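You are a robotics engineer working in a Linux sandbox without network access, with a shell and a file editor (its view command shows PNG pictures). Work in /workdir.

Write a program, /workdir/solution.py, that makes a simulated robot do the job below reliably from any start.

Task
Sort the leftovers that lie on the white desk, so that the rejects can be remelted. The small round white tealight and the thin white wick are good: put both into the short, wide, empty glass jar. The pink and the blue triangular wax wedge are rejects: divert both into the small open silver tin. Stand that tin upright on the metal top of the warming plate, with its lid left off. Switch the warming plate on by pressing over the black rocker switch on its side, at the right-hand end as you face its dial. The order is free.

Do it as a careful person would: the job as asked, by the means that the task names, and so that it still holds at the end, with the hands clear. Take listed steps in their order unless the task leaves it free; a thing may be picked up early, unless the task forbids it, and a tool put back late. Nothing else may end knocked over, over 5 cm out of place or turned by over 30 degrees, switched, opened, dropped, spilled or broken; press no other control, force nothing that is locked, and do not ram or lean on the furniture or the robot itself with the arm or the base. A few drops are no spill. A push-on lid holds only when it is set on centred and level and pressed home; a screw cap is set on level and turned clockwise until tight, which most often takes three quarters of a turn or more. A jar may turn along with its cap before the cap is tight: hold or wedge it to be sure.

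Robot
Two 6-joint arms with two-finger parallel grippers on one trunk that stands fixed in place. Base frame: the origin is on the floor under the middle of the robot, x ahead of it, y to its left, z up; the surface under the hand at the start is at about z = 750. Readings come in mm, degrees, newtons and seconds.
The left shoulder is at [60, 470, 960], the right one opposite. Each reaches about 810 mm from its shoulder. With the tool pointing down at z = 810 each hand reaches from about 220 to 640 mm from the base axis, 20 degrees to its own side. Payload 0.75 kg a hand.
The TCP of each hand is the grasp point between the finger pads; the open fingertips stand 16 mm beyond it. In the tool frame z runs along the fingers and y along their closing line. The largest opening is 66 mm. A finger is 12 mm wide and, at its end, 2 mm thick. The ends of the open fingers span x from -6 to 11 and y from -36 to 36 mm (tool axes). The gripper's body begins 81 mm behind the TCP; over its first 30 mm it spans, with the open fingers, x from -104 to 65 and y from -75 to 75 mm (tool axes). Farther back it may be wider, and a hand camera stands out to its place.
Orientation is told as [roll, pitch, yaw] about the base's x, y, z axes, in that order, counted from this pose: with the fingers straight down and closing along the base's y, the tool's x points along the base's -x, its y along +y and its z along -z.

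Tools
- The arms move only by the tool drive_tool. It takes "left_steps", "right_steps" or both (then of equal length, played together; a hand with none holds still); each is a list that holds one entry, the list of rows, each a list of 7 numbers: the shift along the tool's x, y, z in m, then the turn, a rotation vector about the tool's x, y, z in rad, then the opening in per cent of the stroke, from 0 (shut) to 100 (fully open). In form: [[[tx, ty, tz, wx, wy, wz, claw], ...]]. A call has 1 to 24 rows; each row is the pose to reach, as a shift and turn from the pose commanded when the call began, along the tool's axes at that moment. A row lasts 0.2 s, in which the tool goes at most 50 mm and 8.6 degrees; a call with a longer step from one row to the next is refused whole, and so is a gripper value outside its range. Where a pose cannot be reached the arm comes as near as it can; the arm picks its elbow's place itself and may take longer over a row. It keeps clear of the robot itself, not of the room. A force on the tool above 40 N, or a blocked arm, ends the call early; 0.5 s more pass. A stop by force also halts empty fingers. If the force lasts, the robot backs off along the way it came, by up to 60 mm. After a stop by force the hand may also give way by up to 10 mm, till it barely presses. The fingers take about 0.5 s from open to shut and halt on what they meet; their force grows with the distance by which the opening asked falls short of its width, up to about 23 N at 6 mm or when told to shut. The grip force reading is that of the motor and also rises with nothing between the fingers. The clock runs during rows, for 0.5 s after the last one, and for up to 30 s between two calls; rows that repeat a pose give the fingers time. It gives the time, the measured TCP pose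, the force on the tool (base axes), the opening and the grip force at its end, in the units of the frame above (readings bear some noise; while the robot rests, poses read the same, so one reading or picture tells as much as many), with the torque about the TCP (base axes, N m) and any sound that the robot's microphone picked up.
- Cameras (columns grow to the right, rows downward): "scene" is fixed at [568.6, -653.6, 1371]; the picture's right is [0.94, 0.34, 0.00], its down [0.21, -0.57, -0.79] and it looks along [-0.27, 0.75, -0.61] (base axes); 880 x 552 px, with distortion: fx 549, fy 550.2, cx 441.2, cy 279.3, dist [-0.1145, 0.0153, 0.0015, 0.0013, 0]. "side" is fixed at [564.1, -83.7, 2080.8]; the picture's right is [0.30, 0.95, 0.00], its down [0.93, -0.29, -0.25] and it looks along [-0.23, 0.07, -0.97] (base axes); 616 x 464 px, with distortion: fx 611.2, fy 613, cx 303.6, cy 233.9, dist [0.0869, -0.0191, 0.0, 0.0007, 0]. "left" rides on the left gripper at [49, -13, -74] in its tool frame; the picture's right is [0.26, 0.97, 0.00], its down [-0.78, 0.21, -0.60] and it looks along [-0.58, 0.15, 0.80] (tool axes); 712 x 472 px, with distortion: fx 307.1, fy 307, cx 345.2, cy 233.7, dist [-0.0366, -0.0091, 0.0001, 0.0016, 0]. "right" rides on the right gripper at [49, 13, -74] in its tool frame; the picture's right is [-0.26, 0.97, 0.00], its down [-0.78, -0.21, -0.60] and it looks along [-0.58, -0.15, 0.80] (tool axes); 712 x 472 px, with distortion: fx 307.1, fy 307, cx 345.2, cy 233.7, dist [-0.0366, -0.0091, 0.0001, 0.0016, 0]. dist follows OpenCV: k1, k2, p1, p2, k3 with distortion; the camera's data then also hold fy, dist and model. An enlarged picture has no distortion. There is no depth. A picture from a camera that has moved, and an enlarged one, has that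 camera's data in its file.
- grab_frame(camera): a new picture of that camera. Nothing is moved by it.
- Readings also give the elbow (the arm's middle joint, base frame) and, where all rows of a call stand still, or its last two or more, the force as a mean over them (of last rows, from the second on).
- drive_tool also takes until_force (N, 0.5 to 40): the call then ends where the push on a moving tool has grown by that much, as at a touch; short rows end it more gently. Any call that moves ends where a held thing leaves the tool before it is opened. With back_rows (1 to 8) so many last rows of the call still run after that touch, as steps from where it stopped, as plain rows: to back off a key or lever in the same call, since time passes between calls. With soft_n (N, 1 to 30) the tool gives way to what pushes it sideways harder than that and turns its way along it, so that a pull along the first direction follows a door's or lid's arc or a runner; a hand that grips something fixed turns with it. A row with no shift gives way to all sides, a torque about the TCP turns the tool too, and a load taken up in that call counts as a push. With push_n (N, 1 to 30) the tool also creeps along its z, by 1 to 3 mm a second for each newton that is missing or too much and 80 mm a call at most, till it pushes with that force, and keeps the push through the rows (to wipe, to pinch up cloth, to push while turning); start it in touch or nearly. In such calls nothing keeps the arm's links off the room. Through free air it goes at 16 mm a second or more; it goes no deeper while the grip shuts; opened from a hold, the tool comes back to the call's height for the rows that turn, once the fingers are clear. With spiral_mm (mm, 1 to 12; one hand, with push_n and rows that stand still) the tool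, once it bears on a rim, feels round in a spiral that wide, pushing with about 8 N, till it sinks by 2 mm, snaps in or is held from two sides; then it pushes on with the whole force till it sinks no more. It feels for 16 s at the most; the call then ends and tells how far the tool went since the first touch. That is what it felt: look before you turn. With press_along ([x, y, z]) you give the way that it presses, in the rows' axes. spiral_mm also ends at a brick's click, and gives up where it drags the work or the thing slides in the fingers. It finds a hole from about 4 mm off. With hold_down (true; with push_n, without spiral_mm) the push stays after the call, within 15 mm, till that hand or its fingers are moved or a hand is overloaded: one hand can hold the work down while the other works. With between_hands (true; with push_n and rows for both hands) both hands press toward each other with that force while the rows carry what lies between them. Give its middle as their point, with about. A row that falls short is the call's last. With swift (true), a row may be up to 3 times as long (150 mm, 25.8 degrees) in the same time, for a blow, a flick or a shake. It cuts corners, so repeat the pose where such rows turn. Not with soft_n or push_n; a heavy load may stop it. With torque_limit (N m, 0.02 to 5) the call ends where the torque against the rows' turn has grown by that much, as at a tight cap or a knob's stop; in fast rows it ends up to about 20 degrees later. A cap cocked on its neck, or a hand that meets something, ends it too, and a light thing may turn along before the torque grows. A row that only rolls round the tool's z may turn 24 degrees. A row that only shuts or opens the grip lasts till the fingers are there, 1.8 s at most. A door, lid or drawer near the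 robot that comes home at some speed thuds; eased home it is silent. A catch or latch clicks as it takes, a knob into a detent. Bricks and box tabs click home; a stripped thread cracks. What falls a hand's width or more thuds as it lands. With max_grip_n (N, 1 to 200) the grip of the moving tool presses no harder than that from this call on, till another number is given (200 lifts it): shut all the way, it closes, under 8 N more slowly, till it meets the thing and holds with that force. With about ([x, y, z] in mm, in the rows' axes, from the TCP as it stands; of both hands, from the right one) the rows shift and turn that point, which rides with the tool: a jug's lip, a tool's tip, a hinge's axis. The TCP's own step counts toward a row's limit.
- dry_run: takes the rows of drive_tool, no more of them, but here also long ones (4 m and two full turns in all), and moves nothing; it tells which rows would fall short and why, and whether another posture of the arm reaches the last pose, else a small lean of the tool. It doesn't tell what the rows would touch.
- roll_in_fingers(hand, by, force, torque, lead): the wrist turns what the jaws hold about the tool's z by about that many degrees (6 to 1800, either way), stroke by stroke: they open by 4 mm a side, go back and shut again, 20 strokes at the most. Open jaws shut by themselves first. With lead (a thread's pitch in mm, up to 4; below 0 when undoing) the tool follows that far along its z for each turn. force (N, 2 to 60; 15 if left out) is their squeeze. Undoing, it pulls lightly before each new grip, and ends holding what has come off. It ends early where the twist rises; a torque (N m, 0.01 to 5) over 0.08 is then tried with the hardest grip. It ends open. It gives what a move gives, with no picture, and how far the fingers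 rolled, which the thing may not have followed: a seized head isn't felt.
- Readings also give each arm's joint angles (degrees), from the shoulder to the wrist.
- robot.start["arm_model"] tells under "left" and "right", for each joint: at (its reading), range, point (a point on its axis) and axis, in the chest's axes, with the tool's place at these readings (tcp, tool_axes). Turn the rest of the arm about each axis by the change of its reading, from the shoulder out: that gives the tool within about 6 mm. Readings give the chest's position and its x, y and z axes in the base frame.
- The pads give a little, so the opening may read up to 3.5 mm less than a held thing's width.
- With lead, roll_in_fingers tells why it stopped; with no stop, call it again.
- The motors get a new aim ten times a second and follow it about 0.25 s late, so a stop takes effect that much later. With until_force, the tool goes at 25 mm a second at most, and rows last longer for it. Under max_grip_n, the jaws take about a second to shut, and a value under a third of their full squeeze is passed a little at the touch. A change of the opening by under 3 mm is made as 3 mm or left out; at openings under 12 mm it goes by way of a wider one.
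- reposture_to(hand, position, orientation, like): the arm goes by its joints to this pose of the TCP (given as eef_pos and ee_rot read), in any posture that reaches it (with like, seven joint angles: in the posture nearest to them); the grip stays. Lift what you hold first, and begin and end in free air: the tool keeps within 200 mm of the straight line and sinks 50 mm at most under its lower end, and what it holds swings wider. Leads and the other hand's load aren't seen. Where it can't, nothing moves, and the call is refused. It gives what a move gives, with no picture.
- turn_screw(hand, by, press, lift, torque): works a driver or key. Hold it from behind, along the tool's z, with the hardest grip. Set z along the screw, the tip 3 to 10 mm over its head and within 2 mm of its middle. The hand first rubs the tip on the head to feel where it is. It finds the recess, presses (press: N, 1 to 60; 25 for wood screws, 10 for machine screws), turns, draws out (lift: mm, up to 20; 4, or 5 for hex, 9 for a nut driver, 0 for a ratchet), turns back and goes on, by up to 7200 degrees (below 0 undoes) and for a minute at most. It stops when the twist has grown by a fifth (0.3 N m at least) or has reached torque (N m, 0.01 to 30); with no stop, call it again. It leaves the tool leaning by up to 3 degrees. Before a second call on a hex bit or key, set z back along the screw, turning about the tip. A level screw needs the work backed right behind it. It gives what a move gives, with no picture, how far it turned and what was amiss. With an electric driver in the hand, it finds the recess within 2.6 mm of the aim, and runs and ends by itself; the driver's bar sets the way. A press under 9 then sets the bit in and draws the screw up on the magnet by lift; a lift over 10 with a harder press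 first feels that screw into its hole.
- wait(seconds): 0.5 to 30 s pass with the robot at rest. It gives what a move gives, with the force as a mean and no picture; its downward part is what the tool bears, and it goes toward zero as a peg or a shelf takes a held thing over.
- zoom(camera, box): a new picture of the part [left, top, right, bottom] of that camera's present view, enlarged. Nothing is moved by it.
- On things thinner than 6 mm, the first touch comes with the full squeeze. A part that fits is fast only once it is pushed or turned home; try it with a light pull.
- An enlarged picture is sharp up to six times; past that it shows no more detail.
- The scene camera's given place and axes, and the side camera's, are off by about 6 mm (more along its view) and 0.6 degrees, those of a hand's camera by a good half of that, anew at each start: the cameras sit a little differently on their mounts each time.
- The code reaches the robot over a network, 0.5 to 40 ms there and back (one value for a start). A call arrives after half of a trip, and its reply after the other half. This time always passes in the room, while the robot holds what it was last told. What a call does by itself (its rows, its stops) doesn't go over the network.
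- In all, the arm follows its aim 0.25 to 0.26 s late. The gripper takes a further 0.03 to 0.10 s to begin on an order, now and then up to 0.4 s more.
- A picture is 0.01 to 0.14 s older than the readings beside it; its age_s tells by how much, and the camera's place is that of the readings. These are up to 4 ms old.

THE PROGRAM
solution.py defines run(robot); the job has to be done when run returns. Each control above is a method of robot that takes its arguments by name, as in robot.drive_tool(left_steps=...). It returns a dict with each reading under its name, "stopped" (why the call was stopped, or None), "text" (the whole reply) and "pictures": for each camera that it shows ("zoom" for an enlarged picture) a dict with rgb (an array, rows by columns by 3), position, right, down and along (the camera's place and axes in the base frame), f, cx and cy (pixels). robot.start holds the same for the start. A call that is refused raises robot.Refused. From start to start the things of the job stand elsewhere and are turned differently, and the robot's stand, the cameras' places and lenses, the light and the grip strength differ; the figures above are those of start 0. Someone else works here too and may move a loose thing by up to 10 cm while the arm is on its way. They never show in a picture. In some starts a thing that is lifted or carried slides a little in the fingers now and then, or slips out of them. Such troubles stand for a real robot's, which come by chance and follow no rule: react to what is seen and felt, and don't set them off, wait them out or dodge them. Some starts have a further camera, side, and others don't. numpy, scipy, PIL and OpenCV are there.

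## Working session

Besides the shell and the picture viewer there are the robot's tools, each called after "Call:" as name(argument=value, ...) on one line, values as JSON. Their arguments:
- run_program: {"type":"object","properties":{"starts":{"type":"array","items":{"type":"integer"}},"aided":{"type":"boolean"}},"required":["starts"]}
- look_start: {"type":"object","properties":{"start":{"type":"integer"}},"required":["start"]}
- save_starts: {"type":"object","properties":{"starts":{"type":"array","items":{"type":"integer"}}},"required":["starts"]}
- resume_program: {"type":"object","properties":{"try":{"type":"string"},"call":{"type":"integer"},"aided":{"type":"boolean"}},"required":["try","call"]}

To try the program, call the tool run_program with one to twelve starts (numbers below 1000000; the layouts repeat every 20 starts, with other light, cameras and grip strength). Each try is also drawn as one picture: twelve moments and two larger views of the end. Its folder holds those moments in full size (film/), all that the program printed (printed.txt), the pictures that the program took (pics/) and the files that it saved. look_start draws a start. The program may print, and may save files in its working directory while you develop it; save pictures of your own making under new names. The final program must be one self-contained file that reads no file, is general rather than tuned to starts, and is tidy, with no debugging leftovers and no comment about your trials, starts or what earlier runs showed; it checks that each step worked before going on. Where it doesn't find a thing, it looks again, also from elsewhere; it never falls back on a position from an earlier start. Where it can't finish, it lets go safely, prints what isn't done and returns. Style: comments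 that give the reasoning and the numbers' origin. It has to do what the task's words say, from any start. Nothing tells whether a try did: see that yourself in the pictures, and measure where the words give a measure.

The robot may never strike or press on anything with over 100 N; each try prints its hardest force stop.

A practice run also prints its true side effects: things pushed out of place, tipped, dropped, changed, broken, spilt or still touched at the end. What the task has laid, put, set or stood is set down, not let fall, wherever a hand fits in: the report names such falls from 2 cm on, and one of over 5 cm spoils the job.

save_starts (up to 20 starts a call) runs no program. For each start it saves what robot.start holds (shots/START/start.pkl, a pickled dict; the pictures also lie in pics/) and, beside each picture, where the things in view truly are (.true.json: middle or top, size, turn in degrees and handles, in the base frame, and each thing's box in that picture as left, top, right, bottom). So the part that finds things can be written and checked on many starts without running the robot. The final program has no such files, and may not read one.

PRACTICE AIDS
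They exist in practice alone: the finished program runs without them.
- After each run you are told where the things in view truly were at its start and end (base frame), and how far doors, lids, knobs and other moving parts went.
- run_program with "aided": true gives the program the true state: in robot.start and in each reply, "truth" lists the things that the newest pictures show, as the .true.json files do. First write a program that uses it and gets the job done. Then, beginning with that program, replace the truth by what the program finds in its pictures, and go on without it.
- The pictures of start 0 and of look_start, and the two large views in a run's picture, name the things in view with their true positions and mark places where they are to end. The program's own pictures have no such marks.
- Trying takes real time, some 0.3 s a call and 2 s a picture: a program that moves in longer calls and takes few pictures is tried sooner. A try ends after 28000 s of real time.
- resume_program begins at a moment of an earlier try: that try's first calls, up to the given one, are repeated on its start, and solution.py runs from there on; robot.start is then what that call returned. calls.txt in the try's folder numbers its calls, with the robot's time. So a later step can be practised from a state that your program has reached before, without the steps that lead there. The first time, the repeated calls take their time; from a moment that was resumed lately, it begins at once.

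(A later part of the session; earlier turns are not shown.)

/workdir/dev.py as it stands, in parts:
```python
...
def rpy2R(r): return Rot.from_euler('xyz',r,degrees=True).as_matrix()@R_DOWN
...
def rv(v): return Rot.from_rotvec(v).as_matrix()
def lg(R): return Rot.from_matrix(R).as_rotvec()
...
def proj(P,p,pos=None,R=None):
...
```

```bash
cd /workdir; cat > cal1.py <<'E'
import cv2,json,sys,numpy as np
from dev import *
from scipy import ndimage as ni
from scipy.optimize import least_squares
from scipy.spatial import cKDTree
np.set_printoptions(precision=2,suppress=True,linewidth=200)
def dots(rgb):
    g=rgb.astype(np.float32).mean(2)
    bg=cv2.medianBlur(g.astype(np.uint8),11).astype(np.float32)
    d=cv2.GaussianBlur((bg-g)/(bg+20),(0,0),0.8)
    m=(d==ni.maximum_filter(d,5))&(d>0.10)&(bg>90)
    out=[]
    for y,x in zip(*np.nonzero(m)):
        if 3<=y<g.shape[0]-3 and 3<=x<g.shape[1]-3:
            w=(d[y-2:y+3,x-2:x+3]-0.35*d[y,x]).clip(0);yy,xx=np.mgrid[-2:3,-2:3]
            out.append([x+(w*xx).sum()/w.sum(),y+(w*yy).sum()/w.sum()])
    return np.array(out)
def grid(top,yaw):
    a=np.radians(yaw);u=np.array([np.cos(a),np.sin(a),0]);v=np.array([-np.sin(a),np.cos(a),0])
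    return np.array([top+u*(i-5.5)*11.8+v*(j-2)*11.8 for i in range(12) for j in range(5)])
def truepose(pic,G,rng):
    R0=np.c_[pic['right'],pic['down'],pic['along']];u,_,vt=np.linalg.svd(R0);R0=u@vt;p0=np.array(pic['position'])
    d=dots(pic['rgb']);tree=cKDTree(d);best=None
    c=G.mean(0)
    cand=[]
    for yaw in np.radians(np.arange(-8,9,1.5)):
      for sc in (0.9,0.95,1,1.05,1.1):
        uv=proj(G,pic,p0,R0);m=uv.mean(0);Q=np.array([[np.cos(yaw),-np.sin(yaw)],[np.sin(yaw),np.cos(yaw)]])*sc
        uv=(uv-m)@Q.T+m
        df=(d[:,None]-uv[None]).reshape(-1,2);df=df[np.abs(df).max(1)<60]
        h,_,_=np.histogram2d(df[:,0],df[:,1],bins=120,range=[[-60,60]]*2);h=cv2.GaussianBlur(h,(0,0),1.5)
        pk=np.argwhere(h==ni.maximum_filter(h,5));pk=pk[np.argsort(-h[tuple(pk.T)])[:4]]
        cand+=[(h[tuple(k)],uv+k-59.5) for k in pk]
    cand.sort(key=lambda c:-c[0])
    for _,uv in cand[:25]:
        x=np.zeros(6)
        for th in (4,3,2,1.2,1.0):
            dist,ix=tree.query(uv);k=dist<th
            if k.sum()<10:break
            s=least_squares(lambda x:np.r_[(proj(G[k],pic,p0+x[3:],rv(x[:3])@R0)-d[ix[k]]).ravel(),x[3:]*1e-3],x,x_scale=[.01]*3+[1]*3,loss='soft_l1',f_scale=.3);x=s.x
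            uv=proj(G,pic,p0+x[3:],rv(x[:3])@R0)
        else:
            e=np.sqrt(np.mean(s.fun[:-3]**2))
            if best is None or k.sum()>best[0]: best=(k.sum(),e,x)
    return best,p0,R0
if __name__=='__main__':
  for run in sys.argv[1:]:
    D=pickle.load(open(run+'/cal.pkl','rb'));out=[]
    top=[t for d in D for t in d[4] if 'top' in t and t['name']=='warming plate'][0]
    G=grid(np.array(top['top']),top['yaw'])
    for tag,side,r,pic,T in D:
        b,p0,R0=truepose(pic,G,None)
        if b is None: print('none');continue
        n,e,x=b;pm=np.array(r[side+'_eef_pos']);Rm=rpy2R(r[side+'_ee_rot'])
        dtcp=p0+x[3:]+rv(x[:3])@(pm-p0)-pm
        print(side,n,'%.2f'%e,'rot',np.degrees(x[:3]),'tool',np.degrees(Rm.T@x[:3]),'dTCP',dtcp,'q',np.delete(r[side+'_joint angles'],2))
        out.append((side,n,r,x[:3],dtcp))
    pickle.dump(out,open(run+'/fit.pkl','wb'))
E
time python3 cal1.py runs/003_start0
```

```text
left 60 0.10 rot [-2.42  4.18 -2.66] tool [2.43 4.18 2.64] dTCP [ 3.92  8.77 -5.35] q [ 39.   29.7  48.6   0.3 101.5  38.8]
left 60 0.09 rot [-2.64  4.23 -1.9 ] tool [2.63 4.21 1.95] dTCP [ 3.5   8.31 -3.35] q [38.7 30.  58.9  0.3 91.8 38.5]
left 59 0.09 rot [-2.44  4.05 -1.17] tool [2.45 4.04 1.19] dTCP [ 3.04  7.59 -2.69] q [38.7 30.1 67.8  0.3 82.6 38.4]
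left 59 0.09 rot [-2.62  4.29 -1.74] tool [2.59 4.25 1.87] dTCP [ 3.14  7.71 -4.08] q [38.5 30.  61.   0.3 90.7 38.2]
left 60 0.10 rot [-2.44  4.15 -2.66] tool [2.45 4.15 2.65] dTCP [ 4.11  8.29 -5.65] q [ 38.5  29.9  48.4   0.3 101.7  38.2]
left 60 0.09 rot [-2.4   4.25 -3.84] tool [2.41 4.26 3.82] dTCP [ 4.93 10.7  -6.31] q [ 35.4  47.9  15.1   0.2 116.9  35.3]
left 58 0.12 rot [-2.87  4.21 -2.4 ] tool [2.8  4.17 2.57] dTCP [ 3.13  8.27 -3.6 ] q [35.3 41.8 40.6  0.3 99.7 35.2]
left 52 0.15 rot [-2.79  4.21 -1.61] tool [2.75 4.18 1.74] dTCP [ 2.41  7.77 -2.44] q [35.3 40.6 51.8  0.3 89.4 35.2]
left 44 0.07 rot [-2.8   3.85 -0.87] tool [2.78 3.84 0.98] dTCP [ 5.04 -6.41 -2.48] q [35.  25.6 77.2  0.4 78.8 34.8]
left 56 0.11 rot [-2.06  4.14 -1.31] tool [2.06 4.15 1.29] dTCP [ 2.96  8.87 -2.98] q [42.2 34.1 60.5  0.4 85.3 42. ]
left 60 0.08 rot [-1.92  4.21 -0.89] tool [1.91 4.19 1.01] dTCP [ 4.05  9.12 -2.15] q [46.  28.5 73.1  0.4 80.1 45.8]
left 60 0.09 rot [-0.89  3.93  0.15] tool [ 0.84  3.93 -0.31] dTCP [ 3.86 10.7  -6.41] q [ 47.8  16.3  92.7 -12.   62.6  52.4]
left 58 0.21 rot [0.73 3.62 1.53] tool [-1.38  3.63 -0.94] dTCP [ 7.67 16.03 -9.45] q [ 58.7   7.1 109.3 -32.1  52.6  76.1]
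left 49 0.18 rot [1.54 3.29 1.82] tool [-2.23  3.3  -0.82] dTCP [ 8.62 16.12 -9.61] q [ 66.3   2.8 115.1 -34.   54.5  84.3]
left 60 0.10 rot [-3.82  2.72 -1.38] tool [ 4.63 -0.78  1.37] dTCP [ 3.44  1.94 -6.15] q [ 25.8  24.5  70.9   0.5  84.5 -19.3]
left 60 0.11 rot [-4.32  2.55 -1.61] tool [ 2.58 -4.31  1.59] dTCP [ 2.68  0.78 -6.55] q [ 24.4  31.3  59.8   0.4  88.9 -65.5]
left 59 0.14 rot [-4.98  0.53 -1.1 ] tool [ 0.92 -4.95  1.  ] dTCP [ 5.84 -4.74 -1.12] q [  8.9  25.   75.3  20.4  79.  -84.8]
left 59 0.12 rot [-1.78  4.33 -3.05] tool [-1.52  4.46  3.  ] dTCP [ 1.48 10.11 -4.49] q [ 39.7  54.3  17.1   0.1 107.9  81.1]
left 58 0.09 rot [-1.76  4.33 -3.09] tool [-1.83  4.34  3.02] dTCP [ 1.42  9.97 -4.99] q [ 39.8  55.1  15.6   0.1 108.3  85. ]
left 53 0.11 rot [-2.32  4.31 -0.59] tool [4.67 1.15 1.11] dTCP [ 2.73  7.91 -8.74] q [ 37.7  28.4  70.  -19.7  80.7  -3.9]
left 57 0.12 rot [-4.63  1.73 -1.96] tool [ 4.55 -1.26  2.46] dTCP [ 4.4   3.33 -1.17] q [ 22.7  34.1  57.4  18.6  95.1 -21.5]
left 60 0.10 rot [-3.93  2.93 -3.44] tool [ 4.4  -0.01  4.07] dTCP [ 1.9   8.73 -4.58] q [ 28.   54.8  17.8   8.7 116.9 -13.5]
left 60 0.12 rot [-4.15  2.18 -1.38] tool [ 4.65 -1.04  1.11] dTCP [ 5.67  1.62 -3.39] q [ 23.8  20.7  78.5  12.1  78.9 -21.8]
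left 60 0.11 rot [-4.13  2.16 -1.36] tool [ 4.62 -1.05  1.07] dTCP [ 5.83  1.56 -3.49] q [ 23.8  20.4  79.   12.1  78.5 -21.8]
real	0m45.968s
user	0m45.769s
sys	0m0.357s
```

```bash
cd /workdir; cat > cal2.py <<'E'
import sys,numpy as np,pickle
from dev import *
from scipy.optimize import least_squares
np.set_printoptions(precision=2,suppress=True,linewidth=200)
AM=pickle.load(open('shots/0/start.pkl','rb'))['arm_model']
def chain(m,q):
    R=np.eye(3);t=np.zeros(3);ax=[];pt=[]
    for a,p,at,qq in zip(m['axis'],m['point'],m['at'],q):
        a=np.array(a,float)
        if not a.any(): continue
        a/=np.linalg.norm(a);p=np.array(p)
        ax.append(R@a);pt.append(R@p+t+[0,0,960])
        Q=rv(a*np.radians(qq-at));t=t+R@(p-Q@p);R=R@Q
    return R@np.array(m['tcp'])+t+[0,0,960],R@np.array(m['tool_axes']).T,np.array(ax),np.array(pt)
def gtorque(p,R,ax,pt):
    # masses: upper arm, forearm, hand
    coms=[((pt[1]+pt[2])/2*0.6+0.4*pt[2],0.8,2),((pt[2]+pt[4])/2,0.75,3),(p-R[:,2]*120,0.85,6)]
    tau=np.zeros(6)
    for c,m,n in coms:
        for j in range(n): tau[j]+=ax[j]@np.cross((c-pt[j])/1000,[0,0,-9.81*m])
    return tau
def fit(F,side,mode):
    m=AM[side];rows=[]
    for s,n,r,w,d in F:
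        if s!=side: continue
        q=np.array(r[side+'_joint angles']);p,R,ax,pt=chain(m,q);rows.append((q,p,R,gtorque(p,R,ax,pt),w,d))
    def pred(x,q,p,R,tau):
        dq=x[:6].copy()
        if 'g' in mode: dq+=x[6:12]*tau
        if 's' in mode: dq+=x[24:30]*(np.delete(q,2)-[40,25,70,0,85,40])/100
        p2,R2,_,_=chain(m,q+np.insert(dq,2,0))
        p2=p2+R2@x[15:18]+x[21:24];R2=rv(np.radians(x[18:21]))@R2@rv(np.radians(x[12:15]))
        return lg(R2@R.T),p2-p
    def res(x):
        o=[]
        for q,p,R,tau,w,d in rows:
            a,b=pred(x,q,p,R,tau);o+=list(np.degrees(a-w)/0.15)+list((b-d)/0.7)
        return np.r_[o,x[:6]/5,x[6:12]/1,x[12:15]/0.5,x[15:18]/4,x[18:21]/0.3,x[21:24]/(20 if 'b' in mode else 1),x[24:30]/2]
    s=least_squares(res,np.zeros(30),loss='soft_l1');x=s.x
    e=s.fun[:-30].reshape(-1,6)*([.15]*3+[.7]*3)
    print(side,mode,'off',x[:6],'g',x[6:12],'mount',x[12:18],'base',x[18:24],'scale',x[24:],'\n   med abs',np.median(abs(e),0));return e
if __name__=='__main__':
  for run in sys.argv[1:]:
    F=pickle.load(open(run+'/fit.pkl','rb'))
    for side in sorted({f[0] for f in F}):
        for mode in ['','b','g','gb','gsb']: e=fit(F,side,mode)
        print(e)
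E
python3 cal2.py runs/003_start0
```

```text
left  off [-1.73  0.13 -0.1   4.13  2.07 -3.33] g [-0.  0. -0. -0. -0.  0.] mount [-0.69 -0.15  0.03 -2.22  3.7   4.53] base [-1.09  0.06 -0.04  5.85 -0.18 -0.14] scale [0. 0. 0. 0. 0. 0.] 
   med abs [0.09 0.16 0.06 0.66 0.59 1.15]
left b off [-1.62  0.05 -0.08  4.09  2.16 -3.31] g [-0.  0. -0. -0.  0.  0.] mount [-0.7  -0.15  0.03 -2.11  3.54  4.06] base [-1.14  0.07  0.05  6.77  0.31 -1.21] scale [0. 0. 0. 0. 0. 0.] 
   med abs [0.09 0.17 0.06 0.68 0.51 1.14]
left g off [-1.75  0.02  0.98  4.13  2.07 -3.4 ] g [ 0.    0.01 -0.29  0.07 -1.4  -0.  ] mount [-0.68 -0.17  0.03 -2.22  3.71  4.45] base [-1.09  0.06  0.02  5.91 -0.35 -0.13] scale [0. 0. 0. 0. 0. 0.] 
   med abs [0.08 0.11 0.07 0.56 0.6  1.17]
left gb off [-1.75 -0.43  0.79  4.12  2.18 -3.46] g [ 0.    0.04 -0.2   0.04 -1.38 -0.  ] mount [-0.67 -0.18  0.03 -1.94  3.87  3.77] base [-1.07  0.08  0.07  6.84 -1.23 -2.27] scale [0. 0. 0. 0. 0. 0.] 
   med abs [0.1  0.1  0.07 0.6  0.47 1.14]
left gsb off [-1.6   1.18  1.24  4.27  1.46 -3.43] g [ 0.   -0.14 -0.21  1.29 -0.4  -0.  ] mount [-0.64 -0.14  0.03 -1.11  3.2  -0.74] base [-0.96 -0.04  0.17  7.94  1.35 -2.07] scale [-1.51 -0.38 -1.47  1.59  0.   -0.15] 
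   med abs [0.12 0.14 0.07 0.53 0.37 1.04]
[[ 0.12 -0.06  0.02 -0.61 -0.72 -0.21]
 [ 0.1  -0.17  0.01 -0.57 -0.38 -1.19]
 [-0.13 -0.1  -0.05 -0.1   0.33 -1.26]
 [ 0.   -0.21 -0.   -0.3   0.09 -0.19]
 [ 0.1  -0.04  0.01 -0.86 -0.32  0.12]
 [ 0.34 -0.18  0.08 -0.75 -1.46  0.36]
 [ 0.11 -0.17 -0.01 -0.39  0.2  -0.62]
 [-0.07 -0.28 -0.07  0.11  0.49 -1.11]
 [-0.06 -0.08 -0.05 -2.63 12.85 -1.32]
 [-0.23 -0.06 -0.1   0.65  0.29 -0.98]
 [-0.15 -0.01  0.03 -0.1  -0.12 -1.48]
 [-0.05  0.05  0.05  0.59  0.05 -0.76]
 [ 0.13  0.01  0.13 -0.07 -0.46 -0.2 ]
 [-0.1   0.27  0.09 -0.11 -0.27  0.01]
 [ 0.12  0.23 -0.08  0.18  0.61  1.67]
 [ 0.05  0.3  -0.11  0.77 -0.37  2.29]
 [-0.28  0.1  -0.15  0.44  1.38  2.38]
 [-0.28  0.31 -0.14  0.55  0.45 -0.33]
 [-0.28  0.34 -0.16  0.5   0.56  0.1 ]
 [ 0.22 -0.07  0.07  0.47  0.09  0.6 ]
 [-0.04  0.26  0.02  0.56 -0.57  1.16]
 [ 0.05  0.34  0.17  2.78 -2.18  2.06]
 [ 0.14 -0.05  0.08 -0.46 -0.04  1.26]
 [ 0.13 -0.03  0.07 -0.59 -0.01  1.34]]
```

```bash
cd /workdir
python3 - <<'E'
import cv2,numpy as np
P='runs/004_start0/pics/'
out=[]
for f in ['015','019','022']:
    im=cv2.imread(P+f+'_right.png');im=(255*(im/255.)**0.45).astype(np.uint8)
    im=cv2.resize(im[130:472],None,fx=2,fy=2,interpolation=cv2.INTER_CUBIC)
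    for x in range(0,712,50): cv2.line(im,(2*x,0),(2*x,8),(0,0,255));cv2.putText(im,str(x),(2*x,20),0,.4,(0,0,255))
    for y in range(150,472,50): cv2.line(im,(0,2*(y-130)),(8,2*(y-130)),(0,0,255));cv2.putText(im,str(y),(10,2*(y-130)),0,.4,(0,0,255))
    out.append(im)
cv2.imwrite('pics/a.png',np.vstack(out[:2]))
E
```

```text
(no output)
```

View /workdir/pics/a.png

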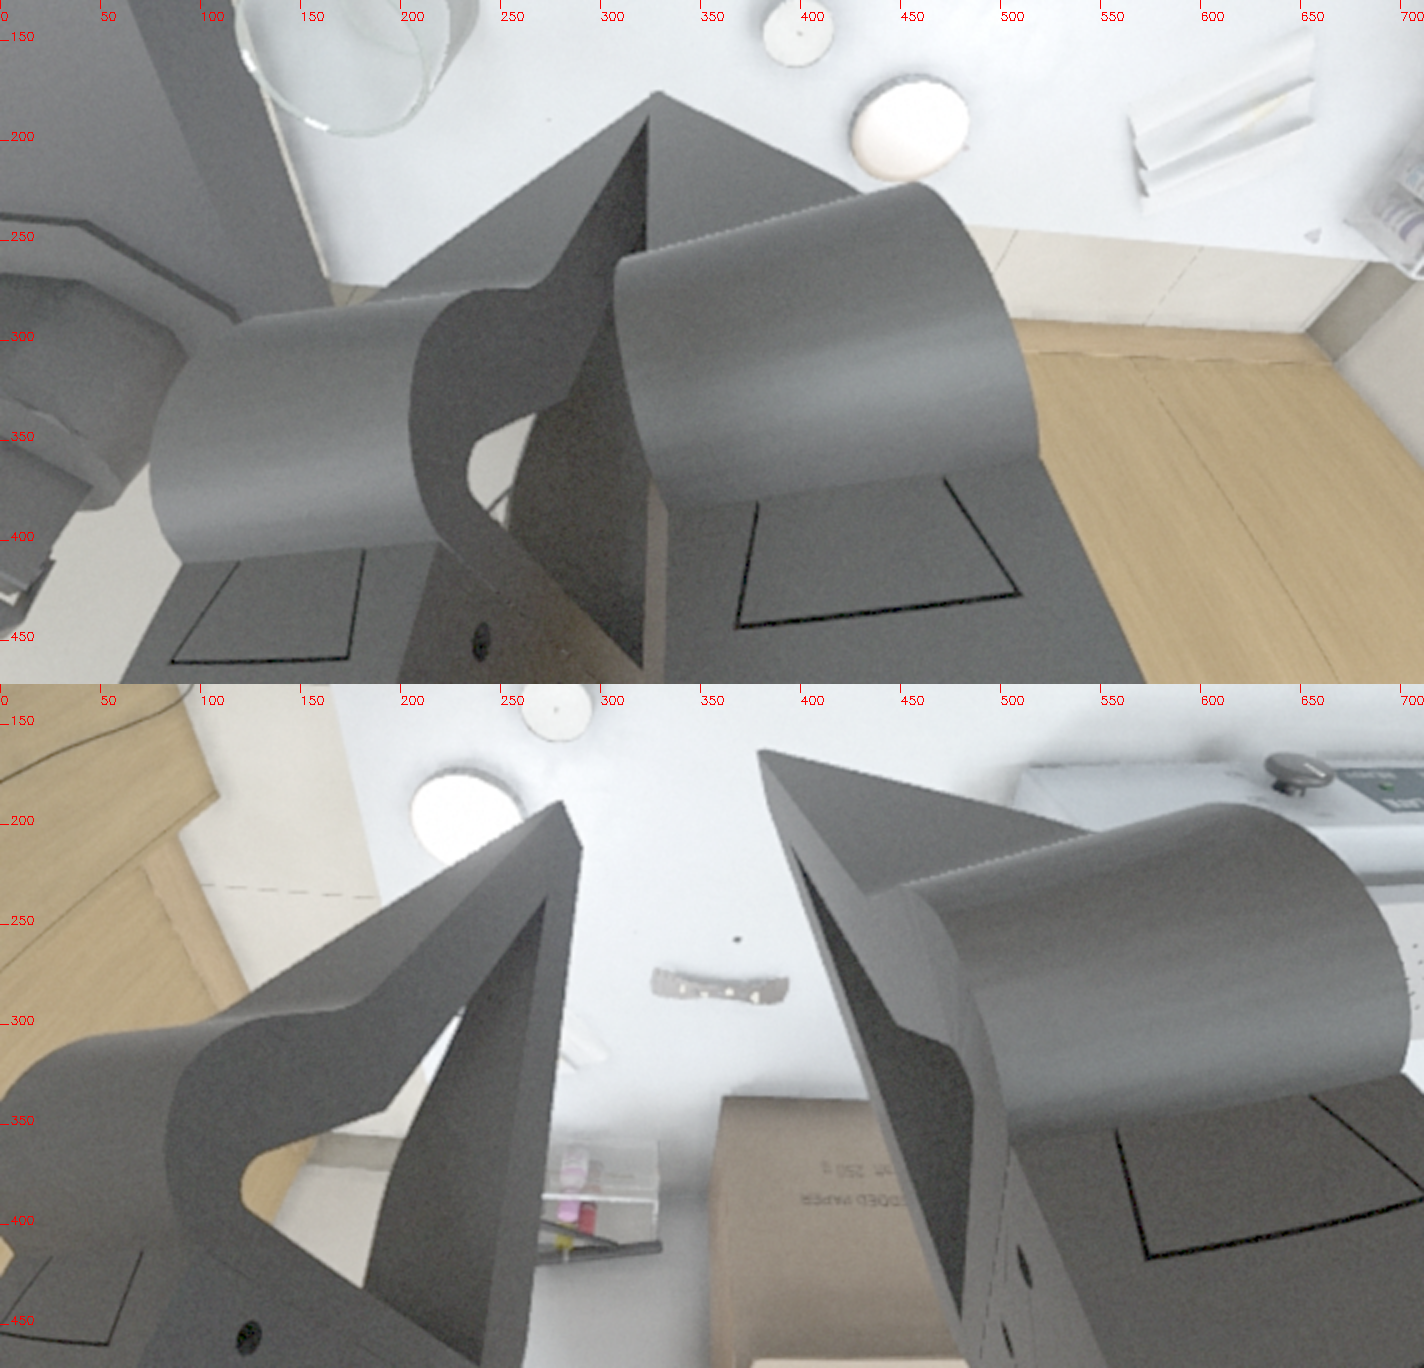

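```bash
cd /workdir; cat > fing.py <<'E'
import numpy as np,cv2,pickle
from dev import *
np.set_printoptions(precision=3,suppress=True,linewidth=200)
# nominal mounts from all starts
for side in('left','right'):
    ps=[];Rs=[]
    for i in range(20):
        s=pickle.load(open(f'shots/{i}/start.pkl','rb'));p=s['pictures'][side];Rm=rpy2R(s[side+'_ee_rot'])
        ps.append(Rm.T@(p['position']-np.array(s[side+'_eef_pos'])));Rs.append(Rm.T@np.c_[p['right'],p['down'],p['along']])
    print(side,np.mean(ps,0),np.std(ps,0),np.mean(Rs,0).T.ravel(),np.std(Rs,0).max())
pos=np.mean(ps,0);R=np.mean(Rs,0)
K=np.array([[307.1,0,345.2],[0,307,233.7],[0,0,1]])
def ray(uv):
    x=cv2.undistortPoints(np.float64([[uv]]),K,p['dist'])[0,0];d=R@np.r_[x,1];return d/np.linalg.norm(d)
def tri(obs):
    A=[];b=[]
    for sg,op,uv in obs:
        d=ray(uv);M=np.diag([1,sg,1]);o=M@pos-[0,op/2,0];d=M@d;Pm=np.eye(3)-np.outer(d,d);A.append(Pm);b.append(Pm@o)
    x,r,_,_=np.linalg.lstsq(np.vstack(A),np.concatenate(b),rcond=None);return x,np.sqrt(r)
print('A-',tri([(-1,33.1,(280.5,188)),(-1,65.9,(236,200)),(-1,0,(327,176))]))
print('A+',tri([(1,33.1,(379,163)),(1,65.9,(431,150)),(1,0,(329,176))]))
print('B',tri([(-1,33.1,(291,212)),(-1,65.9,(248,222))]))
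print('C',tri([(-1,33.1,(177,291)),(-1,0,(272,274))]))
print('D',tri([(-1,33.1,(273,236)),(-1,65.9,(223,247))]))
print('E',tri([(-1,33.1,(240,471)),(-1,0,(322,464))]))
print('F',tri([(-1,33.1,(97,413)),(-1,0,(218,400))]))
print('G',tri([(1,33.1,(700,325)),(1,0,(520,359))]))
def line(obs):
    N=[];c=[]
    for sg,op,a,b in obs:
        M=np.diag([1,sg,1]);n=M@np.cross(ray(a),ray(b));n/=np.linalg.norm(n);N.append(n);c.append(n@(M@pos-[0,op/2,0]))
    N=np.array(N);c=np.array(c)
    for z in(16,6,-4,-14,-24,-34): print(z,np.linalg.lstsq(N[:,:2],c-N[:,2]*z,rcond=None)[0])
print('outer');line([(-1,0,(326,177),(193,274)),(-1,33.1,(278,189),(106,298))]);line([(1,0,(331,176),(432,226)),(1,33.1,(383,162.5),(545,204))])
print('far inner');line([(-1,33.1,(291,212),(263,471)),(-1,65.9,(248,222),(199,471))])
E
python3 fing.py
```

```text
left [ 48.879 -12.476 -74.551] [0.786 0.84  0.182] [ 0.256  0.967 -0.    -0.776  0.205 -0.597 -0.577  0.153  0.803] 0.0010850773908894962
right [ 48.562  12.69  -74.908] [0.283 0.408 0.407] [-0.256  0.967 -0.    -0.776 -0.205 -0.597 -0.577 -0.152  0.803] 0.0010592977722911573
A- (array([ 6.751,  4.388, 16.629]), array([0.378]))
A+ (array([ 7.233, -3.721, 16.24 ]), array([0.281]))
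B (array([-2.216,  3.669, 15.105]), array([0.]))
C (array([ 20.203,   6.232, -41.473]), array([0.182]))
D (array([ 1.638,  5.082, -3.189]), array([0.009]))
E (array([-14.37 ,   8.369, -56.297]), array([0.169]))
F (array([ 19.731,   8.983, -59.842]), array([0.137]))
G (array([ 18.958,  21.797, -59.241]), array([0.007]))
outer
16 [7.048 4.663]
6 [9.208 8.492]
-4 [11.368 12.32 ]
-14 [13.527 16.149]
-24 [15.687 19.977]
-34 [17.847 23.805]
16 [ 8.479 -4.684]
6 [10.376 -0.134]
-4 [12.272  4.415]
-14 [14.169  8.964]
-24 [16.066 13.513]
-34 [17.963 18.062]
far inner
16 [-1.92  3.6 ]
6 [-5.243  4.377]
-4 [-8.565  5.154]
-14 [-11.887   5.931]
-24 [-15.21    6.708]
-34 [-18.532   7.485]
```

```bash
cd /workdir
cat > kin.py <<'E'
import numpy as np
from scipy.spatial.transform import Rotation as Rot
R_DOWN=np.diag([-1.,1,-1])
def rpy2R(r): return Rot.from_euler('xyz',r,degrees=True).as_matrix()@R_DOWN
def R2rpy(R): return Rot.from_matrix(R@R_DOWN).as_euler('xyz',degrees=True)
def rv(v): return Rot.from_rotvec(v).as_matrix()
def lg(R): return Rot.from_matrix(R).as_rotvec()
def Rx(a): a=np.radians(a);c,s=np.cos(a),np.sin(a);return np.array([[1,0,0],[0,c,-s],[0,s,c]])
def Ry(a): a=np.radians(a);c,s=np.cos(a),np.sin(a);return np.array([[c,0,s],[0,1,0],[-s,0,c]])
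def Rz(a): a=np.radians(a);c,s=np.cos(a),np.sin(a);return np.array([[c,-s,0],[s,c,0],[0,0,1]])
L1,L2,L3,BEND=305.85,300.,199.75,11.23
RT=Ry(90)
class Kin:
    def __init__(s,side): s.sg=1 if side=='right' else -1; s.sh=np.array([60,-470*s.sg,959.9])
    def fk(s,q,full=False):
        H=Rz(s.sg*q[0]);el=s.sh+H@Ry(q[1]+BEND)[:,2]*L1;F=H@Ry(q[1]+q[2]-90);w=el+F[:,0]*L2
        G=F@Rx(s.sg*q[3]);R=G@Ry(q[4])@Rx(s.sg*q[5])@RT;p=w+R[:,2]*L3
        if full: return p,R,np.array([[0,0,s.sg],H[:,1],H[:,1],s.sg*F[:,0],G[:,1],s.sg*R[:,2]]),np.array([s.sh,s.sh,el,w,w,w])
        return p,R
    def ik(s,p,R):
        w=p-R[:,2]*L3-s.sh;d=np.linalg.norm(w);c=(d*d-L1*L1-L2*L2)/(2*L1*L2)
        if abs(c)>1: return None
        e=np.arccos(c);up=np.arctan2(np.hypot(w[0],w[1]),w[2])-np.arctan2(L2*np.sin(e),L1+L2*c)
        h=np.degrees(np.arctan2(w[1],w[0]));q1=np.degrees(up)-BEND;q2=np.degrees(e)+BEND
        M=(Rz(h)@Ry(q1+q2-90)).T@R@RT.T
        return np.array([s.sg*h,q1,q2,s.sg*np.degrees(np.arctan2(M[1,0],-M[2,0])),np.degrees(np.arccos(np.clip(M[0,0],-1,1))),s.sg*np.degrees(np.arctan2(M[0,1],M[0,2]))])
    def grav(s,q):
        p,R,ax,pt=s.fk(q,True);tau=np.zeros(6)
        for c,m,n in [(pt[1]*.3+.7*pt[2],0.8,2),((pt[2]+pt[4])/2,0.75,3),(p-R[:,2]*120,0.85,6)]:
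            for j in range(n): tau[j]+=ax[j]@np.cross((c-pt[j])/1000,[0,0,-9.81*m])
        return tau
E
cat > solution.py <<'E'
import sys,os,pickle
sys.path.insert(0,'/workdir')
from kin import *
def run(robot):
    rng=np.random.default_rng(0);log=[]
    for side in ('right','left'):
        K=Kin(side);r=robot.start
        p0=np.array([330,-170*K.sg,1020.]);R0=rpy2R([0,0,0])
        r=robot.reposture_to(hand=side,position=list(p0),orientation=[0,0,0]);print(r['text'])
        cp,cR=p0,R0;c=K.ik(cp,cR);print(c)
        for k in range(45):
            if k%3==0:
                while True:
                    p=np.array([rng.uniform(260,420),-K.sg*rng.uniform(70,330),rng.uniform(900,1000)]);R=rpy2R([rng.uniform(-20,20),rng.uniform(-20,20),rng.uniform(-70,70)])
                    t=K.ik(p,R)
                    if t is not None and t[2]>40 and t[4]>30: break
                n=int(np.ceil(max(np.linalg.norm(p-cp)/25,np.abs(t-c).max()/4.5)))
                n=min(n,24)
            else:
                t=c+rng.normal(0,[0.8,1.2,2,1.5,1.5,1.5]);n=3
            sm=lambda u:u if k%6<3 else (1-(1-u)**1.6)
            qs=[c+(t-c)*sm((i+1)/n) for i in range(n)]+[t]*(k%2)
            rows=[]
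            for q in qs[:24]:
                a,b=K.fk(q);rows.append([float(x) for x in list(cR.T@(a-cp)/1000)+list(lg(cR.T@b))+[100]])
            try: r=robot.drive_tool(**{side+'_steps':[rows]})
            except robot.Refused as e: print('refused',e);continue
            c=t;cp,cR=K.fk(c)
            log.append((side,k,c,{a:b for a,b in r.items() if a!='pictures'}))
            if r['stopped']: print(r['stopped'])
        robot.reposture_to(hand=side,position=[200,-300*K.sg,1100],orientation=[0,0,0])
    pickle.dump(log,open('fr.pkl','wb'))
E
```

```text
(no output)
```

Call:
run_program(starts=[0,5,13], aided=true)

```text
start 0: the program ran to its end; ended at 167 s after 94 calls; force stops 0; side effects: none; picture: runs/005_start0/film.png
truly, at the start (base frame, mm): tealight middle [469.0, -263.0, 758.0], turned 18.0 degrees; empty candle jar middle [261.0, -263.0, 794.0], turned -127.0 degrees; waxed wick middle [369.0, -97.0, 758.0], turned 71.0 degrees; wax wedge middle [228.0, 14.0, 753.0], turned 103.0 degrees; candle tin middle [311.0, 115.0, 775.0], turned 10.0 degrees; wax wedge middle [397.0, 288.0, 753.0], turned 59.0 degrees; warming plate top [537.0, 159.0, 862.0], turned -82.0 degrees; warming plate switch middle [568.0, 6.0, 806.0], turned to -0.0 degrees (shut 0.0, open 24.0); warming plate dial middle [452.0, 125.0, 795.0], turned to 0.0 degrees (shut 0.0, open 210.0); warming plate middle [541.0, 151.0, 806.0], turned -82.0 degrees; candle tin lid middle [550.0, -320.0, 755.0], turned -90.0 degrees; heat gun middle [500.0, 452.0, 774.0], turned -103.0 degrees
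truly, at the end (base frame, mm): tealight middle [469.0, -263.0, 758.0], turned 18.0 degrees; empty candle jar middle [261.0, -263.0, 794.0], turned -127.0 degrees; waxed wick middle [369.0, -97.0, 758.0], turned 71.0 degrees; wax wedge middle [228.0, 14.0, 753.0], turned 103.0 degrees; candle tin middle [311.0, 115.0, 775.0], turned 10.0 degrees; wax wedge middle [397.0, 288.0, 753.0], turned 59.0 degrees; warming plate top [537.0, 159.0, 862.0], turned -82.0 degrees; warming plate switch middle [568.0, 6.0, 806.0], turned to -0.0 degrees (shut 0.0, open 24.0); warming plate dial middle [452.0, 125.0, 795.0], turned to 0.0 degrees (shut 0.0, open 210.0)
truly, parts that move: warming plate switch turns from 0 (shut) to 24 (open) degrees: -0 at the start, -0 to -0 on the way, -0 at the end; warming plate dial turns from 0 (shut) to 210 (open) degrees: 0 at the start, 0 to 0 on the way, 0 at the end; front box flap turns from 0 (shut) to 200 (open) degrees: 181.1 at the start, 181.1 to 181.1 on the way, 181.1 at the end; heat gun switch turns from 0 (shut) to 24 (open) degrees: -0 at the start, -0 to -0 on the way, -0 at the end; tare key slides from 0 (shut) to 2 (open) mm: -0 at the start, -0 to -0 on the way, -0 at the end
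time_s: 1.0
left_eef_pos: [319.0, 154.6, 1059.8]
left_ee_rot: [0.5, 0.4, 0.0]
left_contact_force: [-2.0, 3.5, -3.2]
left_ft_torque: [-0.2, -0.07, -0.03]
left_opening: 65.9
left_grip_force: 0.0
left_joint angles: [50.6, 10.0, 0.0, 77.3, 0.0, 93.4, 50.5]
left_elbow: [129.9, 384.1, 1244.8]
right_eef_pos: [330.7, -168.3, 1004.9]
right_ee_rot: [-1.8, 1.7, 0.1]
right_contact_force: [12.4, 15.3, 3.8]
right_ft_torque: [-0.36, 0.22, -0.01]
right_opening: 65.9
right_grip_force: 0.0
right_joint angles: [48.1, 11.2, 0.0, 86.1, 0.1, 85.2, 47.9]
right_elbow: [137.9, -383.1, 1243.0]
chest position: [-0.2, 0.1, 959.8]
chest axes: [[1.0, 0.0, 0.0], [0.0, 1.0, 0.0], [0.0, 0.0, 1.0]]
[4.80127875e+01 8.82208741e+00 8.64296935e+01 2.61873270e-15
 8.47482190e+01 4.80127875e+01]
refused row 1 steps farther than a row can; nothing moved
time_s: 87.7
left_eef_pos: [329.8, 168.9, 1014.4]
left_ee_rot: [1.0, 0.8, -0.1]
left_contact_force: [6.3, -8.4, 5.5]
left_ft_torque: [0.3, 0.17, 0.04]
left_opening: 65.9
left_grip_force: 0.1
left_joint angles: [48.2, 10.0, 0.0, 86.0, -0.1, 85.4, 48.0]
left_elbow: [133.9, 388.0, 1244.9]
right_eef_pos: [202.2, -296.6, 1095.2]
right_ee_rot: [-0.8, 0.7, 0.4]
right_contact_force: [5.9, 9.6, 5.8]
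right_ft_torque: [0.3, -0.35, 0.02]
right_opening: 65.9
right_grip_force: 0.0
right_joint angles: [50.6, -24.4, 0.0, 107.3, 0.1, 98.2, 50.1]
right_elbow: [16.0, -524.1, 1258.1]
chest position: [-0.2, 0.1, 959.8]
chest axes: [[1.0, 0.0, 0.0], [0.0, 1.0, 0.0], [0.0, 0.0, 1.0]]
[4.80127875e+01 8.82208741e+00 8.64296935e+01 2.61873270e-15
 8.47482190e+01 4.80127875e+01]
refused row 1 steps farther than a row can; nothing moved

start 5: the program ran to its end; ended at 164 s after 94 calls; force stops 0; side effects: none; picture: runs/005_start5/film.png
truly, at the start (base frame, mm): tealight middle [501.0, -178.0, 758.0], turned 108.0 degrees; empty candle jar middle [288.0, -158.0, 794.0], turned -159.0 degrees; waxed wick middle [436.0, -91.0, 758.0], turned -18.0 degrees; wax wedge middle [338.0, -11.0, 753.0], turned -96.0 degrees; candle tin middle [271.0, 120.0, 775.0], turned 120.0 degrees; wax wedge middle [290.0, 223.0, 753.0], turned -167.0 degrees; warming plate top [537.0, 159.0, 862.0], turned -82.0 degrees; warming plate switch middle [568.0, 6.0, 806.0], turned to -0.0 degrees (shut 0.0, open 24.0); warming plate dial middle [452.0, 125.0, 795.0], turned to 0.0 degrees (shut 0.0, open 210.0); warming plate middle [541.0, 151.0, 806.0], turned -82.0 degrees; candle tin lid middle [550.0, -320.0, 755.0], turned -90.0 degrees
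truly, at the end (base frame, mm): tealight middle [501.0, -178.0, 758.0], turned 108.0 degrees; empty candle jar middle [288.0, -158.0, 794.0], turned -159.0 degrees; waxed wick middle [436.0, -91.0, 758.0], turned -18.0 degrees; wax wedge middle [338.0, -11.0, 753.0], turned -96.0 degrees; candle tin middle [271.0, 120.0, 775.0], turned 120.0 degrees; wax wedge middle [290.0, 223.0, 753.0], turned -167.0 degrees; warming plate top [537.0, 159.0, 862.0], turned -82.0 degrees; warming plate switch middle [568.0, 6.0, 806.0], turned to -0.0 degrees (shut 0.0, open 24.0); warming plate dial middle [452.0, 125.0, 795.0], turned to 0.0 degrees (shut 0.0, open 210.0)
truly, parts that move: warming plate switch turns from 0 (shut) to 24 (open) degrees: -0 at the start, -0 to -0 on the way, -0 at the end; warming plate dial turns from 0 (shut) to 210 (open) degrees: 0 at the start, 0 to 0 on the way, 0 at the end; front box flap turns from 0 (shut) to 200 (open) degrees: 181.1 at the start, 181.1 to 181.1 on the way, 181.1 at the end; heat gun switch turns from 0 (shut) to 24 (open) degrees: -0 at the start, -0 to -0 on the way, -0 at the end; tare key slides from 0 (shut) to 2 (open) mm: -0 at the start, -0 to -0 on the way, -0 at the end
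time_s: 1.0
left_eef_pos: [310.9, 170.8, 1092.2]
left_ee_rot: [0.6, 0.4, 0.0]
left_contact_force: [1.1, -1.0, 1.1]
left_ft_torque: [0.0, 0.11, -0.01]
left_opening: 66.0
left_grip_force: 0.1
left_joint angles: [50.1, 7.1, 0.0, 74.9, 0.0, 98.7, 50.0]
left_elbow: [122.0, 396.0, 1249.9]
right_eef_pos: [330.6, -167.5, 1006.1]
right_ee_rot: [-1.5, 1.3, 0.2]
right_contact_force: [12.4, 14.8, 4.2]
right_ft_torque: [-0.27, 0.21, -0.01]
right_opening: 66.0
right_grip_force: 0.0
right_joint angles: [48.2, 10.9, 0.0, 86.3, 0.0, 84.8, 48.0]
right_elbow: [136.8, -384.2, 1243.2]
chest position: [-0.2, -0.1, 959.9]
chest axes: [[1.0, 0.0, 0.0], [0.0, 1.0, 0.0], [0.0, 0.0, 1.0]]
[4.80127875e+01 8.82208741e+00 8.64296935e+01 2.61873270e-15
 8.47482190e+01 4.80127875e+01]
refused row 1 steps farther than a row can; nothing moved
time_s: 86.4
left_eef_pos: [330.2, 169.5, 1019.8]
left_ee_rot: [0.1, 0.1, 0.0]
left_contact_force: [1.8, -3.1, 6.4]
left_ft_torque: [0.26, 0.07, 0.01]
left_opening: 66.0
left_grip_force: 0.1
left_joint angles: [48.1, 9.0, 0.0, 86.2, 0.0, 84.9, 48.0]
left_elbow: [131.0, 390.9, 1247.1]
right_eef_pos: [202.3, -297.0, 1096.0]
right_ee_rot: [-0.9, 0.7, 0.2]
right_contact_force: [6.8, 8.4, 7.5]
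right_ft_torque: [0.13, -0.25, 0.02]
right_opening: 66.0
right_grip_force: 0.0
right_joint angles: [50.6, -24.4, 0.0, 107.1, 0.0, 98.4, 50.3]
right_elbow: [16.0, -524.2, 1258.0]
chest position: [-0.2, -0.1, 959.9]
chest axes: [[1.0, 0.0, 0.0], [0.0, 1.0, 0.0], [0.0, 0.0, 1.0]]
[4.80127875e+01 8.82208741e+00 8.64296935e+01 2.61873270e-15
 8.47482190e+01 4.80127875e+01]
refused row 1 steps farther than a row can; nothing moved

start 13: the program ran to its end; ended at 164 s after 94 calls; force stops 0; side effects: none; picture: runs/005_start13/film.png
truly, at the start (base frame, mm): tealight middle [580.0, -228.0, 758.0], turned -136.0 degrees; empty candle jar middle [269.0, -302.0, 794.0], turned -163.0 degrees; waxed wick middle [270.0, -125.0, 758.0], turned 94.0 degrees; wax wedge middle [341.0, -68.0, 753.0], turned -122.0 degrees; candle tin middle [273.0, 120.0, 775.0], turned -60.0 degrees; wax wedge middle [304.0, 249.0, 753.0], turned -1.0 degrees; warming plate top [537.0, 159.0, 862.0], turned -82.0 degrees; warming plate switch middle [568.0, 6.0, 806.0], turned to -0.0 degrees (shut 0.0, open 24.0); warming plate dial middle [452.0, 125.0, 795.0], turned to 0.0 degrees (shut 0.0, open 210.0); warming plate middle [541.0, 151.0, 806.0], turned -82.0 degrees; candle tin lid middle [550.0, -320.0, 755.0], turned -90.0 degrees
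truly, at the end (base frame, mm): tealight middle [580.0, -228.0, 758.0], turned -136.0 degrees; empty candle jar middle [269.0, -302.0, 794.0], turned -163.0 degrees; waxed wick middle [270.0, -125.0, 758.0], turned 94.0 degrees; wax wedge middle [341.0, -68.0, 753.0], turned -122.0 degrees; candle tin middle [273.0, 120.0, 775.0], turned -60.0 degrees; wax wedge middle [304.0, 249.0, 753.0], turned -1.0 degrees; warming plate top [537.0, 159.0, 862.0], turned -82.0 degrees; warming plate switch middle [568.0, 6.0, 806.0], turned to -0.0 degrees (shut 0.0, open 24.0); warming plate dial middle [452.0, 125.0, 795.0], turned to 0.0 degrees (shut 0.0, open 210.0)
truly, parts that move: warming plate switch turns from 0 (shut) to 24 (open) degrees: -0 at the start, -0 to -0 on the way, -0 at the end; warming plate dial turns from 0 (shut) to 210 (open) degrees: 0 at the start, 0 to 0 on the way, 0 at the end; front box flap turns from 0 (shut) to 200 (open) degrees: 181.1 at the start, 181.1 to 181.1 on the way, 181.1 at the end; heat gun switch turns from 0 (shut) to 24 (open) degrees: -0 at the start, -0 to -0 on the way, -0 at the end; tare key slides from 0 (shut) to 2 (open) mm: -0 at the start, -0 to -0 on the way, -0 at the end
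time_s: 1.0
left_eef_pos: [275.9, 89.7, 1094.4]
left_ee_rot: [0.7, 0.5, 0.0]
left_contact_force: [-3.9, 5.6, -5.2]
left_ft_torque: [-0.34, -0.2, 0.0]
left_opening: 65.9
left_grip_force: 0.1
left_joint angles: [60.4, 17.7, 0.0, 59.6, 0.1, 103.6, 60.3]
left_elbow: [133.1, 341.9, 1228.1]
right_eef_pos: [328.8, -169.2, 1017.3]
right_ee_rot: [-0.7, 0.6, -0.2]
right_contact_force: [3.2, 4.0, 6.2]
right_ft_torque: [-0.35, 0.25, -0.02]
right_opening: 65.9
right_grip_force: 0.0
right_joint angles: [48.2, 9.5, 0.0, 86.1, 0.0, 85.4, 48.4]
right_elbow: [132.0, -389.2, 1246.0]
chest position: [-0.1, 0.2, 959.8]
chest axes: [[1.0, 0.0, 0.0], [0.0, 1.0, 0.0], [0.0, 0.0, 1.0]]
[4.80127875e+01 8.82208741e+00 8.64296935e+01 2.61873270e-15
 8.47482190e+01 4.80127875e+01]
refused row 1 steps farther than a row can; nothing moved
time_s: 86.8
left_eef_pos: [330.6, 166.8, 1005.6]
left_ee_rot: [1.7, 1.6, 0.0]
left_contact_force: [13.1, -15.3, 5.9]
left_ft_torque: [0.18, 0.35, 0.07]
left_opening: 65.9
left_grip_force: 0.1
left_joint angles: [48.2, 11.2, 0.0, 85.9, 0.1, 85.2, 48.2]
left_elbow: [137.9, 383.1, 1243.2]
right_eef_pos: [202.0, -297.2, 1095.6]
right_ee_rot: [-0.7, 0.6, 0.3]
right_contact_force: [5.2, 8.3, 5.7]
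right_ft_torque: [0.15, -0.23, 0.03]
right_opening: 65.9
right_grip_force: 0.0
right_joint angles: [50.6, -24.6, 0.0, 107.4, 0.1, 98.2, 50.2]
right_elbow: [14.9, -525.1, 1258.1]
chest position: [-0.1, 0.2, 959.8]
chest axes: [[1.0, 0.0, 0.0], [0.0, 1.0, 0.0], [0.0, 0.0, 1.0]]
[4.80127875e+01 8.82208741e+00 8.64296935e+01 2.61873270e-15
 8.47482190e+01 4.80127875e+01]
refused row 1 steps farther than a row can; nothing moved
```

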